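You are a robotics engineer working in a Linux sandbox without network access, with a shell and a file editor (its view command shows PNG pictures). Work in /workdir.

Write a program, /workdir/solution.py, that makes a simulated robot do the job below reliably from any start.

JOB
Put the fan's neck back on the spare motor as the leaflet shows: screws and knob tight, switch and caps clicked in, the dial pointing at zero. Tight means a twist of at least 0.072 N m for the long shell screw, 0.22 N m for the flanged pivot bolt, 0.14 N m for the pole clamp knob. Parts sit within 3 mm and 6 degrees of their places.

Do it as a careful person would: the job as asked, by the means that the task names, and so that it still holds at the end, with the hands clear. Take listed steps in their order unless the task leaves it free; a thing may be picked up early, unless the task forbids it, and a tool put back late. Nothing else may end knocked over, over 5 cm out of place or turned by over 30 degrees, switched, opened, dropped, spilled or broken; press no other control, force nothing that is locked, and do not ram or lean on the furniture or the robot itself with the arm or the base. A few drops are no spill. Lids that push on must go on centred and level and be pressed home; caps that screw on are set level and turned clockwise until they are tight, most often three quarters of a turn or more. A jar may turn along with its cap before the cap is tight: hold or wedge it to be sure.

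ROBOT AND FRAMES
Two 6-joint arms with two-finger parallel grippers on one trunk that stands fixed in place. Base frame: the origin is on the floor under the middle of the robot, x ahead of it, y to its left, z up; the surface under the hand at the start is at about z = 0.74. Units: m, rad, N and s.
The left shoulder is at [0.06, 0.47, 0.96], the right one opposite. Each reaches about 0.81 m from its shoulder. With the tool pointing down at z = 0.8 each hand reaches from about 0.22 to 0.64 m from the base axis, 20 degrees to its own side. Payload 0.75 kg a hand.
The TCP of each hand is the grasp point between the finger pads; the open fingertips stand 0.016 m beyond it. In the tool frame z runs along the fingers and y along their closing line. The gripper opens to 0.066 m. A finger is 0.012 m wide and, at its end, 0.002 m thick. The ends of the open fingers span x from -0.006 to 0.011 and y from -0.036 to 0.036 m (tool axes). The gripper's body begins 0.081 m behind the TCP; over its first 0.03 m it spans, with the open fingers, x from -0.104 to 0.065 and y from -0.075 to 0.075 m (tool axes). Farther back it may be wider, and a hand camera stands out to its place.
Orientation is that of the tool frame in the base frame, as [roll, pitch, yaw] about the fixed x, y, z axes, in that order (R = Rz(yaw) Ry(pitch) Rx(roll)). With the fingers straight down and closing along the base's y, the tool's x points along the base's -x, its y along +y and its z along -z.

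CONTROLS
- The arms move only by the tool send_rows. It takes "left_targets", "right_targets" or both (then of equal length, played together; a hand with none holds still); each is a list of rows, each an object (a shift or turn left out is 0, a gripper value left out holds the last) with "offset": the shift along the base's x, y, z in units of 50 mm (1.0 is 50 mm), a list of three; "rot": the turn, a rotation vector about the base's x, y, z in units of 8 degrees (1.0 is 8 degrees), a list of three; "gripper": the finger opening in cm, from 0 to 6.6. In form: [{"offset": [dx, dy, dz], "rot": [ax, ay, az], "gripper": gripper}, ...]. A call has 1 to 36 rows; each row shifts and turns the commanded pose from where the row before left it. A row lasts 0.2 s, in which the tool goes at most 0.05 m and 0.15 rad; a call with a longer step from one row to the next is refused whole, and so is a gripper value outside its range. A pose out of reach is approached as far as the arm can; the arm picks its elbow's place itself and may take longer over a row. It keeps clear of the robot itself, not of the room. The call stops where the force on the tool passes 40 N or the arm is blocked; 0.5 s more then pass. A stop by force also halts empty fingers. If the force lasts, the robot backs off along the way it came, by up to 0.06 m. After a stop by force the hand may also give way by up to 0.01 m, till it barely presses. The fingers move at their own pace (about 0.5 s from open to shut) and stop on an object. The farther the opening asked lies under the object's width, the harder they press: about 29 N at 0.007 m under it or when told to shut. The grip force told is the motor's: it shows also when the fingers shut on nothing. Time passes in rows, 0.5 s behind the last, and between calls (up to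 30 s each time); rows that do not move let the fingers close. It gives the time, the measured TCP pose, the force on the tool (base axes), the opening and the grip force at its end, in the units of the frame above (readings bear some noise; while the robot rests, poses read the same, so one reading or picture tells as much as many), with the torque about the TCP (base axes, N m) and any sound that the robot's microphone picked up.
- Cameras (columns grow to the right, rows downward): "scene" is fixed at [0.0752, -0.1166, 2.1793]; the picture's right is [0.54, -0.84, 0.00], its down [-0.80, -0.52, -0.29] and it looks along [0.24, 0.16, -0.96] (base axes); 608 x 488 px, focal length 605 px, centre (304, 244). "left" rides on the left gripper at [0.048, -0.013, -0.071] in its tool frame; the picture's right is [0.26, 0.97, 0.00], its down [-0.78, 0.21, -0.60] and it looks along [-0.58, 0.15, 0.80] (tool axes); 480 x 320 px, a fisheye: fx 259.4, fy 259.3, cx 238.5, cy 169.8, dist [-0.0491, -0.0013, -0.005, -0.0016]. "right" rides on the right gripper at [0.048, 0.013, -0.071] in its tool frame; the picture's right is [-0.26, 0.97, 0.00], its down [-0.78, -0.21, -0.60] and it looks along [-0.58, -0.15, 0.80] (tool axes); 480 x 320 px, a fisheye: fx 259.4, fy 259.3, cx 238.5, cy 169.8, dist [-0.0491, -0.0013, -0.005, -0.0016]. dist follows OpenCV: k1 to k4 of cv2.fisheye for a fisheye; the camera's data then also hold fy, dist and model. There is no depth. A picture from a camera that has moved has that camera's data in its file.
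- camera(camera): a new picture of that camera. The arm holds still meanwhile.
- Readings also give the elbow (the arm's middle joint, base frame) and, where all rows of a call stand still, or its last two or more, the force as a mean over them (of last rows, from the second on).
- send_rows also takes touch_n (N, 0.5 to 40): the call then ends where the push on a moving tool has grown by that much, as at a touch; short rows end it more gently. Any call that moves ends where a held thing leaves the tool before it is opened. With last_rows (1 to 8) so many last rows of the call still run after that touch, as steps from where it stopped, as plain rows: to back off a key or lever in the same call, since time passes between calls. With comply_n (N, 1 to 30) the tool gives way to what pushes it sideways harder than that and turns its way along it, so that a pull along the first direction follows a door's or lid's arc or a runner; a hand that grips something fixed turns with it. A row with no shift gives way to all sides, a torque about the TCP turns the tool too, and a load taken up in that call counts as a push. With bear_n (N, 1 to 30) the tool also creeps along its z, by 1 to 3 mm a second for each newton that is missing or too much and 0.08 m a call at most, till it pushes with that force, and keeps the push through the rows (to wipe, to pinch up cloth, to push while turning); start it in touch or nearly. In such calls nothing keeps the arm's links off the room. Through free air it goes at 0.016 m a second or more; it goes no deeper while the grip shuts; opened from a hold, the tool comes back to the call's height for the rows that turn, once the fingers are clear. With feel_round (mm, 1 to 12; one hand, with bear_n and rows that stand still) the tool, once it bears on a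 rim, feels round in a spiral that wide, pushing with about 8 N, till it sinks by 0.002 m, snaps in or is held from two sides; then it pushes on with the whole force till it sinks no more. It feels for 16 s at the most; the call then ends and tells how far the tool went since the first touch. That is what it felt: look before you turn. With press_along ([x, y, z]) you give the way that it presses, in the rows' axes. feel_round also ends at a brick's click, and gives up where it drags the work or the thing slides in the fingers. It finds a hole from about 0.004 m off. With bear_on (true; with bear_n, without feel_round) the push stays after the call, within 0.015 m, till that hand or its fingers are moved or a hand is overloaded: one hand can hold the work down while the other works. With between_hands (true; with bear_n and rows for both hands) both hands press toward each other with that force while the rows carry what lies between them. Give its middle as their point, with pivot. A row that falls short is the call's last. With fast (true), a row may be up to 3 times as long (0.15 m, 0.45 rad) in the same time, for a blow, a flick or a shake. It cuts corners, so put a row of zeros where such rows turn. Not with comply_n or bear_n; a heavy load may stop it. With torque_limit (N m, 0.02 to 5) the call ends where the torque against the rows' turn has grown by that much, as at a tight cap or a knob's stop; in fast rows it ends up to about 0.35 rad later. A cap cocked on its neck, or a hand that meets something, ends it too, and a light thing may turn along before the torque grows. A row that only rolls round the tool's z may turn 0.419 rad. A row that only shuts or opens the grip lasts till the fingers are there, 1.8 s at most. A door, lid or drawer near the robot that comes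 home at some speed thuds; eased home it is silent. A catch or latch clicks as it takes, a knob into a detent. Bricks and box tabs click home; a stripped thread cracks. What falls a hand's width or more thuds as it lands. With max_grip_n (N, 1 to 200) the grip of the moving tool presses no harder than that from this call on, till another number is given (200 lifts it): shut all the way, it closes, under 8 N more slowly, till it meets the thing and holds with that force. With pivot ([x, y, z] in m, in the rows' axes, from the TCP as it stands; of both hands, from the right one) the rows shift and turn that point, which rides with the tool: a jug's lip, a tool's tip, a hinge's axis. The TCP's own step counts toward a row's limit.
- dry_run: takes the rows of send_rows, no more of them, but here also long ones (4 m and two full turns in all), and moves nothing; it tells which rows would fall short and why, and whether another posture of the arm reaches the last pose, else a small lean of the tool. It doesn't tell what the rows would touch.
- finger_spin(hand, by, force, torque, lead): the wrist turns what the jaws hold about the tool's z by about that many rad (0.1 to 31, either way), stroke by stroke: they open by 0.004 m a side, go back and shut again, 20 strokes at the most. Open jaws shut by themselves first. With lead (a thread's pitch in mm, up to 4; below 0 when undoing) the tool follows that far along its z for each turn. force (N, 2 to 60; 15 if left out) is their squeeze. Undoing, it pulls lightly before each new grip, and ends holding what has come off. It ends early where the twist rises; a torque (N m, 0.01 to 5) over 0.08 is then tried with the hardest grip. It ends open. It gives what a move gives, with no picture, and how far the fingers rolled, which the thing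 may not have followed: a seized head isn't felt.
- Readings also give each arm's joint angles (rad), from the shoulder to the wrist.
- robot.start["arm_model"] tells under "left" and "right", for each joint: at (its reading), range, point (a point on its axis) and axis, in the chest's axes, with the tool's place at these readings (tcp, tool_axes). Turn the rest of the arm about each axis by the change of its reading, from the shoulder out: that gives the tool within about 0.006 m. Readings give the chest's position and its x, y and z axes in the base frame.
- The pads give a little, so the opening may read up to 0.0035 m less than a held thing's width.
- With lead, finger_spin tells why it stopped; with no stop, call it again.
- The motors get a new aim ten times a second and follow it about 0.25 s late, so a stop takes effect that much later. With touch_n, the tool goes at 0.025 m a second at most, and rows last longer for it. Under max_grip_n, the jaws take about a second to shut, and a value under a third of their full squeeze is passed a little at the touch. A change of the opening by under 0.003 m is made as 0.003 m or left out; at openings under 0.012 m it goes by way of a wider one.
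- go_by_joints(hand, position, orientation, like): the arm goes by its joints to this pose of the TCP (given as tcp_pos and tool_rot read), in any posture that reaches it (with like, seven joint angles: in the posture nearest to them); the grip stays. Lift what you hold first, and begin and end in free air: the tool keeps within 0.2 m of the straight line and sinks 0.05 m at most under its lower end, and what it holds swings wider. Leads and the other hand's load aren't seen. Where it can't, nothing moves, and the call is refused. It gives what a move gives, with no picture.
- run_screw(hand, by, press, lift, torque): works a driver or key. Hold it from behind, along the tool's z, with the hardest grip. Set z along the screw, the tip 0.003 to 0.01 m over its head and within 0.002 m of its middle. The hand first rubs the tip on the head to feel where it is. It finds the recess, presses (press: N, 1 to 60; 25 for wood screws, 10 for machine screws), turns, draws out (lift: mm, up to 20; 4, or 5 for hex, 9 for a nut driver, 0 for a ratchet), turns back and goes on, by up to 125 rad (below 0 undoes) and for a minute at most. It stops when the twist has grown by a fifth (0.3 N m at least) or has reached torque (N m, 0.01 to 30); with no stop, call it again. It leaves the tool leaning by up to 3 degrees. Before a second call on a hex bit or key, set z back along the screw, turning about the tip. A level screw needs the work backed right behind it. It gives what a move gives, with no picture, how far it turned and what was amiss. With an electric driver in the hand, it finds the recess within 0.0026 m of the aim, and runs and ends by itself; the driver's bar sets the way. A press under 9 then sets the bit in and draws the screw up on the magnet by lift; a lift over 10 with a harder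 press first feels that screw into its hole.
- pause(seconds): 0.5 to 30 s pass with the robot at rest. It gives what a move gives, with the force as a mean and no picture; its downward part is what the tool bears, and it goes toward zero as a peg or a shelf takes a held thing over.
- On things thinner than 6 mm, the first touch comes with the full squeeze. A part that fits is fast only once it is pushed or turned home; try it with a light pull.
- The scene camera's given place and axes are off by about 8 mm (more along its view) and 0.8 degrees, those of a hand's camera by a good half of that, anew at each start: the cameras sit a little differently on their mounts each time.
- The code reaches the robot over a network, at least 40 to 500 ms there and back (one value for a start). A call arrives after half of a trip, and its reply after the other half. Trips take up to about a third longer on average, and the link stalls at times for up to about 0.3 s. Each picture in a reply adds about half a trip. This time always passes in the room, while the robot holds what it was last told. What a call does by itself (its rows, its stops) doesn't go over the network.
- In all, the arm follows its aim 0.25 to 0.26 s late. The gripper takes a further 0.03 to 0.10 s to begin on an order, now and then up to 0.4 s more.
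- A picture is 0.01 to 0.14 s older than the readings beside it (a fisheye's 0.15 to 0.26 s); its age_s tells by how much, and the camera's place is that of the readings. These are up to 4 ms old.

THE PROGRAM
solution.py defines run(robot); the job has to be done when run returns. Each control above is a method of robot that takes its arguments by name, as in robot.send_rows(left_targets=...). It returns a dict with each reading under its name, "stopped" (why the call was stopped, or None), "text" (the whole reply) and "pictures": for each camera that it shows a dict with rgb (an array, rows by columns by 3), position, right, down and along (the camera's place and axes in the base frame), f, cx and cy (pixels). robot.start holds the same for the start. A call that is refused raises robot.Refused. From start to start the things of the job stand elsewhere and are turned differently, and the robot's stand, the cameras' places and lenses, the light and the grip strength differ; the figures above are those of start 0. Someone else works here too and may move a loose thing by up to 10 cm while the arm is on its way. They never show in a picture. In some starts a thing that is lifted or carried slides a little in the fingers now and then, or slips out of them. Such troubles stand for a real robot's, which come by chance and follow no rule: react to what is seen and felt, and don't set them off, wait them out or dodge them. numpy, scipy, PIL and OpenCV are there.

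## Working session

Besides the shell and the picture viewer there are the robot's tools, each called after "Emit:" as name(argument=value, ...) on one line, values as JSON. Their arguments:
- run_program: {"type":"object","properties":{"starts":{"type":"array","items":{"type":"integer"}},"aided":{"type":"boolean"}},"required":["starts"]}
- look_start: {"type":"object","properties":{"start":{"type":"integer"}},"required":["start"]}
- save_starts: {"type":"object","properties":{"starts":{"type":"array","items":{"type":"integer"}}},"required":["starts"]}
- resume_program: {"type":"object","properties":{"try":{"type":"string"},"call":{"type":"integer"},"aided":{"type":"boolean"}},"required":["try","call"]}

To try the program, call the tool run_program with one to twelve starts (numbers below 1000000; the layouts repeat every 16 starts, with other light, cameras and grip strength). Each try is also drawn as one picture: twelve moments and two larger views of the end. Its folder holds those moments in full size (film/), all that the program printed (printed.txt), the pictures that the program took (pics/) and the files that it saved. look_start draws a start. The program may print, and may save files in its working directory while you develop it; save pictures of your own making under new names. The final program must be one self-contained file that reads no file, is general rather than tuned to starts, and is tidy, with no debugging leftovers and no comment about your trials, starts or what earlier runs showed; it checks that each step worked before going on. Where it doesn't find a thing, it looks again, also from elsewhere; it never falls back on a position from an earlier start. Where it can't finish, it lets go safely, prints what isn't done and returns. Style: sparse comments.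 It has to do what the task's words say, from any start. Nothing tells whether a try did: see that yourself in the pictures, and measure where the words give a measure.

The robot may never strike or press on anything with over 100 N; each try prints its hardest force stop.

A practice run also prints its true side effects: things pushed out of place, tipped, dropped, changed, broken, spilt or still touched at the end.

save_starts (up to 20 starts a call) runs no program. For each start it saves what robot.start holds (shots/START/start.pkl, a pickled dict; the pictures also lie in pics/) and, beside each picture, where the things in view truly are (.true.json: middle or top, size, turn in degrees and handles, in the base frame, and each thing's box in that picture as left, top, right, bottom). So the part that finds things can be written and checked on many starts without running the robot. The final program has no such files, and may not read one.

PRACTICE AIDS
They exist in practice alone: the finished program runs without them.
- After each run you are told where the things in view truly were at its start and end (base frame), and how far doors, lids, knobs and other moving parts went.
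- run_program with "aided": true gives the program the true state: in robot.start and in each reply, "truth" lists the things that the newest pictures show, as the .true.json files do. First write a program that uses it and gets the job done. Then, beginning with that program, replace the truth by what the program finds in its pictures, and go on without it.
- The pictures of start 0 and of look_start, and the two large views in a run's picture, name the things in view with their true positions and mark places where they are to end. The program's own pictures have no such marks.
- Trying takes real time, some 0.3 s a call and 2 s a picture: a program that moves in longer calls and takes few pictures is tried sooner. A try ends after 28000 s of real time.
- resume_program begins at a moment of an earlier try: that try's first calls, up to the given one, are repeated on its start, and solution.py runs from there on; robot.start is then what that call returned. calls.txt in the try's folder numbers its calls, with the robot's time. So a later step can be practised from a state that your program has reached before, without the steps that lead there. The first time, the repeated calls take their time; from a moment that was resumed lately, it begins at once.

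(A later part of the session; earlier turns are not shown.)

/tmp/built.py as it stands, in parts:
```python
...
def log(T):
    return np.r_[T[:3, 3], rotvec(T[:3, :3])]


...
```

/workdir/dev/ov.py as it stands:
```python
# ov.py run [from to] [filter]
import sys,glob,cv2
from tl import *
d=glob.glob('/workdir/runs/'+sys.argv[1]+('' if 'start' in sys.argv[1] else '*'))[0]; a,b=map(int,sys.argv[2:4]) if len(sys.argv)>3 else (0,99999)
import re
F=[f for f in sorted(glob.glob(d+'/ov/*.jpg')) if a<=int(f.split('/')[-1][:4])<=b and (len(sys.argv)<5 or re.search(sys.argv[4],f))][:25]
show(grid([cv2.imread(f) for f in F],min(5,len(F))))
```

Emit:
resume_program(try="032_start68", call=426, aided=true)

```text
start 68: the program ran to its end; ended at 1009 s after 374 calls; force stops 0; side effects: none; picture: runs/033_start68/film.png
truly, at the start (base frame, m): toothed tilt ring middle [0.348, -0.101, 0.744], turned -146.0 degrees; lower neck shell middle [0.429, 0.473, 0.757], turned 18.0 degrees; black capacitor middle [0.301, 0.246, 0.755], turned -19.0 degrees; orange terminal block middle [0.466, -0.066, 0.752], turned -158.0 degrees; black pole sleeve middle [0.284, 0.352, 0.756], turned -16.0 degrees; upper neck shell middle [0.46, 0.652, 0.758], turned 91.0 degrees; red fibre washer middle [0.329, -0.028, 0.742], turned -75.0 degrees; rotary speed switch middle [0.482, 0.164, 0.754], turned -4.0 degrees; flanged pivot bolt middle [0.313, 0.07, 0.747], turned -145.0 degrees; grey pivot cap middle [0.411, 0.038, 0.747], turned 62.0 degrees; pointer dial middle [0.399, 0.107, 0.751], turned -79.0 degrees; rubber cord bush middle [0.532, 0.242, 0.749], turned -175.0 degrees; pole clamp knob middle [0.507, 0.113, 0.753], turned -10.0 degrees; yellow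 cross screwdriver middle [0.519, -0.025, 0.848], turned 83.0 degrees
truly, at the end (base frame, m): toothed tilt ring middle [0.509, 0.33, 0.802], turned -58.0 degrees; lower neck shell middle [0.425, 0.325, 0.809], turned -93.0 degrees; upper neck shell middle [0.402, 0.32, 0.838], turned -93.0 degrees; red fibre washer middle [0.329, -0.028, 0.742], turned -75.0 degrees; rotary speed switch middle [0.431, 0.319, 0.833], turned 87.0 degrees; long shell screw middle [0.429, 0.285, 0.826], turned -100.0 degrees; flanged pivot bolt middle [0.313, 0.07, 0.747], turned -145.0 degrees; grey pivot cap middle [0.411, 0.038, 0.747], turned 62.0 degrees; pointer dial middle [0.399, 0.107, 0.751], turned -79.0 degrees; rubber cord bush middle [0.532, 0.242, 0.749], turned -175.0 degrees; pole clamp knob middle [0.507, 0.113, 0.753], turned -10.0 degrees; yellow cross screwdriver middle [0.519, -0.026, 0.848], turned 86.0 degrees; new propeller middle [0.368, -0.416, 0.757], turned -40.0 degrees
```

```bash
cd /workdir; cat > dev/L <<'E'
#!/bin/bash
# L run from to [exclude]
sed -n "/${2:-.}/,/${3:-STEP end}/p" /workdir/runs/$1/log.txt | sed 's/.*Fz-\?[0-9]*;//' | grep -v "${4:-settled}" | cut -c1-${W:-170}
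E
chmod +x dev/L; dev/L 033_start68; cd dev; python ov.py 033_start68 0 9999 shot
```

```text
426 578s STEP screw2 real 342 cpu 1
426 578s STEP turn_screw2 real 342 cpu 1
430 585s refine upper shell n 484 score 0.51 moved 0.5,1.0,-0.1 0.1,-0.2,-0.4 est-true 0.5,0.5,1.0 tilt 0/0 yaw -3/-91.0
439 593s stroke q5 -2.64 w 7.6 Fz 0 0.7,0.7,1.5 tw -0.03 [0.439, 0.366, 0.832] -76.00
448 607s stroke q5 -2.64 w 7.6 Fz -0 0.2,0.8,1.5 tw -0.02 [0.439, 0.365, 0.832] -18.00
455 619s stroke q5 -2.64 w 7.6 Fz -0 0.6,-0.6,0.7 tw -0.03 [0.439, 0.365, 0.831] 39.00
461 630s stroke q5 -2.64 w 7.3 Fz -0 0.9,0.3,0.7 tw -0.01 [0.438, 0.366, 0.83] 97.00
469 642s stroke q5 -2.64 w 7.3 Fz -0 -1.3,0.4,-0.6 tw -0.00 [0.437, 0.365, 0.83] 157.00
476 654s stroke q5 -2.64 w 7.6 Fz -0 1.2,0.0,-0.3 tw -0.02 [0.439, 0.366, 0.829] -142.00
484 667s stroke q5 -2.64 w 7.3 Fz 0 -0.4,0.2,-1.3 tw 0.02 [0.438, 0.365, 0.828] -84.00
505 684s stroke q5 2.65 w 7.6 Fz 0 -0.0,-0.0,-0.5 tw 0.03 [0.439, 0.366, 0.829] -14.00 0 2 2 8 -2 3 5 0 7 9 8 8 3 3 2 4 4 7 4 4 9 3 -8
512 692s stroke q5 -2.64 w 7.6 Fz 0 0.6,0.5,-1.7 tw -0.00 [0.439, 0.366, 0.828] -14.00
517 696s stroke q5 -1.62 w 7.6 Fz 0 1.9,0.5,-1.2 tw 0.12 [0.439, 0.366, 0.828] -68.00 0 6 2 9 15 12 4
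521 700s STEP twirled real 453 cpu 2
525 705s refine upper shell n 375 score 0.42 moved 1.4,-1.0,-0.1 -0.3,0.1,-0.5 est-true 0.9,-1.4,0.9 tilt 0/0 yaw -3/-91.0
530 710s stroke q5 -2.63 w 7.6 Fz 1 -0.2,0.8,2.4 tw -0.05 [0.438, 0.296, 0.832] -81.00
538 722s stroke q5 -2.63 w 7.6 Fz -0 -0.1,0.6,1.8 tw -0.05 [0.438, 0.296, 0.832] -24.00
544 733s stroke q5 -2.62 w 7.8 Fz -0 1.3,-0.6,1.1 tw -0.03 [0.439, 0.295, 0.831] 33.00
551 745s stroke q5 -2.62 w 7.8 Fz 0 0.7,-0.9,1.1 tw -0.01 [0.439, 0.294, 0.83] 91.00
558 757s stroke q5 -2.61 w 7.6 Fz -1 0.6,-0.3,0.1 tw -0.06 [0.439, 0.294, 0.83] 153.00
564 768s stroke q5 -2.62 w 7.6 Fz -1 -0.1,0.0,-0.4 tw -0.05 [0.439, 0.294, 0.829] -150.00
572 781s stroke q5 -2.60 w 7.3 Fz 0 -0.2,1.1,-0.8 tw -0.03 [0.439, 0.294, 0.828] -91.00
578 786s stroke q5 -1.41 w 7.8 Fz 0 1.1,1.7,-0.8 tw 0.10 [0.437, 0.295, 0.828] -157.00 0 4 10 -4 5 11 10 9
582 790s STEP twirled real 546 cpu 2
587 799s refine screwdriver n 257 score 0.58 moved -1.4,0.3,0.8 0.9,-0.1,-2.0 est-true 0.4,-2.8,0.8 tilt 1/86 yaw 8/83.0
595 806s gripped -0.1,0.1,-0.7 rot -0.1,0.4,-0.1 F -17.9,-8.4,5.3 w 25.4 z 116.7
612 820s grasp screwdriver n 361 score 0.66 moved -0.2,0.4,-0.0 0.3,-1.2,0.0 est-true 0.0,-3.3,1.1 tilt 1/86 yaw 8/75.0 0.66 0.67
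615 824s grasp screwdriver n 365 score 0.55 moved -0.0,0.0,-0.4 -0.3,-0.5,-0.3 est-true 1.4,-2.7,1.1 tilt 1/87 yaw 35/101.0 0.55 0.59
618 829s refine screwdriver n 311 score 0.50 moved 1.2,-1.2,-2.1 -0.8,0.5,0.9 est-true 2.7,-3.8,-0.0 tilt 1/87 yaw 36/103.0
626 837s gripped -0.4,0.4,-0.7 rot 0.3,0.0,-0.2 F 0.7,-2.4,-0.3 w 29.7 z 216.2
629 840s grasp screwdriver n 441 score 0.55 moved 0.1,0.4,-0.8 0.6,-0.1,-0.2 est-true 2.7,-3.5,0.2 tilt 1/87 yaw 36/104.0 0.55 0.55
629 840s STEP wield real 577 cpu 3
634 850s grasp screwdriver n 443 score 0.61 moved -0.0,0.0,-0.1 0.0,0.0,-0.7 est-true 3.6,4.2,0.4 tilt 0/86 yaw 142/-125.0 0.61 0.61
634 850s refine upper shell n 275 score 0.55 moved -1.6,-1.5,-0.1 -0.1,0.1,0.7 est-true 0.4,0.0,0.9 tilt 0/0 yaw -3/-90.0
643 858s stroke q5 -1.22 w 29.7 Fz 11 0.4,1.5,-1.4 tw -0.02 [0.437, 0.365, 0.827] -66.00 -1 -1 153
651 863s stroke q5 -0.15 w 29.7 Fz 9 1.1,1.8,-2.5 tw 0.26 [0.437, 0.365, 0.827] -93.00 0 4 12 18 15 18 20 26 25
657 869s grasp screwdriver n 442 score 0.59 moved 0.2,0.2,0.2 0.3,-0.3,0.1 est-true 3.0,3.7,1.2 tilt 1/87 yaw 132/-133.0 0.59 0.59
657 869s refine upper shell n 261 score 0.67 moved -0.6,1.0,0.0 0.1,-0.0,-0.2 est-true -0.2,-1.0,0.9 tilt 0/0 yaw -3/-90.0
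673 882s stroke q5 -1.21 w 29.7 Fz 8 1.4,-2.5,1.4 tw -0.01 [0.437, 0.294, 0.828] -157.00 -2 -1 153
683 889s stroke q5 1.27 w 29.7 Fz 12 -0.7,-4.0,0.8 tw 0.09 [0.437, 0.294, 0.828] -165.00 0 4 2 6 7 9 6 6 6 9 9
689 898s grasp screwdriver n 443 score 0.56 moved 0.3,0.3,0.1 0.4,-0.4,0.0 est-true 3.9,3.3,0.4 tilt 1/88 yaw 132/-123.0 0.56 0.56
689 898s refine upper shell n 278 score 0.65 moved 0.5,0.2,-0.1 0.0,-0.2,0.1 est-true 0.3,-0.7,0.9 tilt 0/0 yaw -3/-90.0
696 904s stroke q5 -1.21 w 29.7 Fz 8 1.0,0.1,-0.9 tw -0.04 [0.437, 0.295, 0.828] -165.00 -3 -1 153
708 912s stroke q5 1.41 w 29.7 Fz 9 -0.2,-0.6,-2.3 tw 0.09 [0.437, 0.295, 0.828] 70.00 0 6 11 7 14 12 8 7 9 4 9 9 8
714 922s grasp screwdriver n 437 score 0.56 moved 0.4,0.1,0.0 0.1,-0.4,0.1 est-true 4.2,3.2,1.2 tilt 2/88 yaw 132/-130.0 0.56 0.56
714 922s refine upper shell n 268 score 0.67 moved 0.0,0.2,0.0 -0.1,-0.0,-0.7 est-true 0.3,-1.6,0.9 tilt 0/0 yaw -3/-91.0
720 927s stroke q5 -1.21 w 29.7 Fz 8 1.7,1.9,-1.2 tw -0.03 [0.437, 0.296, 0.828] 69.00 -5 -2 153
731 935s stroke q5 1.40 w 29.7 Fz 2 -0.9,1.3,-2.6 tw 0.07 [0.437, 0.296, 0.828] -12.00 0 5 9 7 6 11 9 4 8 5 7 4
737 944s grasp screwdriver n 436 score 0.63 moved 0.3,0.2,0.1 0.4,-0.4,-0.5 est-true 3.8,3.2,1.2 tilt 2/88 yaw 132/-117.0 0.63 0.62
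737 944s refine upper shell n 256 score 0.64 moved -0.0,0.2,0.0 0.0,-0.0,-0.3 est-true 0.3,-1.3,0.9 tilt 0/0 yaw -3/-91.0
748 953s stroke q5 -1.22 w 29.7 Fz 10 1.4,1.7,-1.5 tw 0.01 [0.437, 0.296, 0.827] -12.00 -6 -2 153
761 962s stroke q5 1.32 w 29.7 Fz 9 -0.2,0.2,-3.1 tw 0.21 [0.437, 0.296, 0.827] -97.00 0 6 7 10 7 4 8 6 10 17 17 20 21 27
764 964s STEP stow real 749 cpu 5
767 968s grasp screwdriver n 434 score 0.58 moved 0.2,-0.0,0.0 -0.2,-0.2,0.1 est-true 3.0,-4.0,0.3 tilt 1/87 yaw 35/98.0 0.58 0.59
770 973s refine screwdriver n 325 score 0.54 moved 0.3,-0.1,1.0 -0.1,-0.2,-0.5 est-true 2.2,-3.1,1.3 tilt 2/87 yaw 35/98.0
771 975s refused it found no way there; nothing moved
772 976s refused it found no way there; nothing moved
774 978s gripped -1.1,-0.1,0.1 rot 0.0,0.1,0.1 F 6.7,5.8,-0.2 w 25.4 z 174.5
777 981s grasp screwdriver n 364 score 0.46 moved -0.4,0.3,-0.4 -0.0,-0.4,-0.8 est-true 1.1,-2.3,-0.1 tilt 2/87 yaw 34/96.0 0.46 0.48
782 990s grasp screwdriver n 364 score 0.71 moved 0.1,-0.2,0.6 0.6,0.5,0.3 est-true 0.7,-3.2,1.3 tilt 1/87 yaw 10/105.0 0.71 0.72
787 995s gripped -0.1,-0.6,66.4 rot -0.0,-0.2,0.3 F 13.5,5.8,-0.7 w 25.4 z 182.4
795 1006s inserted -0.4,-0.2,2.4 rot -0.2,-0.3,0.4 F 2.3,1.6,4.1 w 25.4 z 118.4
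798 1008s refine screwdriver n 269 score 0.61 moved 0.1,-5.4,1.2 1.7,-0.2,-0.3 est-true 2.1,-7.3,1.2 tilt 2/85 yaw 9/86.0
798 1008s RESULT screw2 est-true 7.6,10.2,1.8 tilt 0/13 yaw -3/-100.0
798 1008s STEP end real 782 cpu 6
```

```bash
cd /workdir; wc -l src/*.py dev/*.py; ls
```

```text
   307 src/a_geom.py
   194 src/b_shapes.py
   194 src/c_vision.py
   353 src/d_arm.py
   142 src/e_parts.py
   181 src/f_room.py
   182 src/g_hands.py
   334 src/h_search.py
   193 src/i_driver.py
   167 src/j_job.py
    11 dev/a2.py
     7 dev/a3.py
     9 dev/a4.py
     7 dev/a5.py
     9 dev/a6.py
    18 dev/a7.py
    21 dev/a8.py
    19 dev/aid.py
    39 dev/am.py
    13 dev/am2.py
    12 dev/am3.py
   124 dev/ba.py
    37 dev/base0.py
    70 dev/col0.py
    17 dev/e1.py
    18 dev/e2.py
    20 dev/e3.py
    36 dev/e4.py
     9 dev/ed.py
    19 dev/fr.py
    89 dev/hooks.py
    22 dev/kin0.py
    13 dev/lg.py
    47 dev/lib.py
    24 dev/m_aided.py
    22 dev/m_e5.py
    25 dev/m_job.py
    17 dev/m_rec.py
    16 dev/m_x.py
     5 dev/mk.py
     7 dev/ov.py
    12 dev/p1.py
    29 dev/p10.py
     7 dev/p11.py
     9 dev/p12.py
     6 dev/p13.py
    52 dev/p14.py
    10 dev/p2.py
    10 dev/p3.py
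    15 dev/p4.py
    13 dev/p5.py
    17 dev/p6.py
    13 dev/p7.py
    10 dev/p8.py
    25 dev/p9.py
     8 dev/q.py
    35 dev/refit.py
    16 dev/s1.py
     8 dev/s10.py
    12 dev/s11.py
     5 dev/s2.py
    11 dev/s3.py
    16 dev/s4.py
     9 dev/s5.py
    10 dev/s6.py
    14 dev/s7.py
    30 dev/s8.py
     7 dev/s9.py
    26 dev/sfm.py
    18 dev/t1.py
    30 dev/t2.py
    40 dev/t3.py
    14 dev/t4.py
    13 dev/t5.py
    16 dev/t6.py
    31 dev/tl.py
   118 dev/vis0.py
  3764 total
dev
pics
runs
shots
solution.py
src
src_031
start0
v
```

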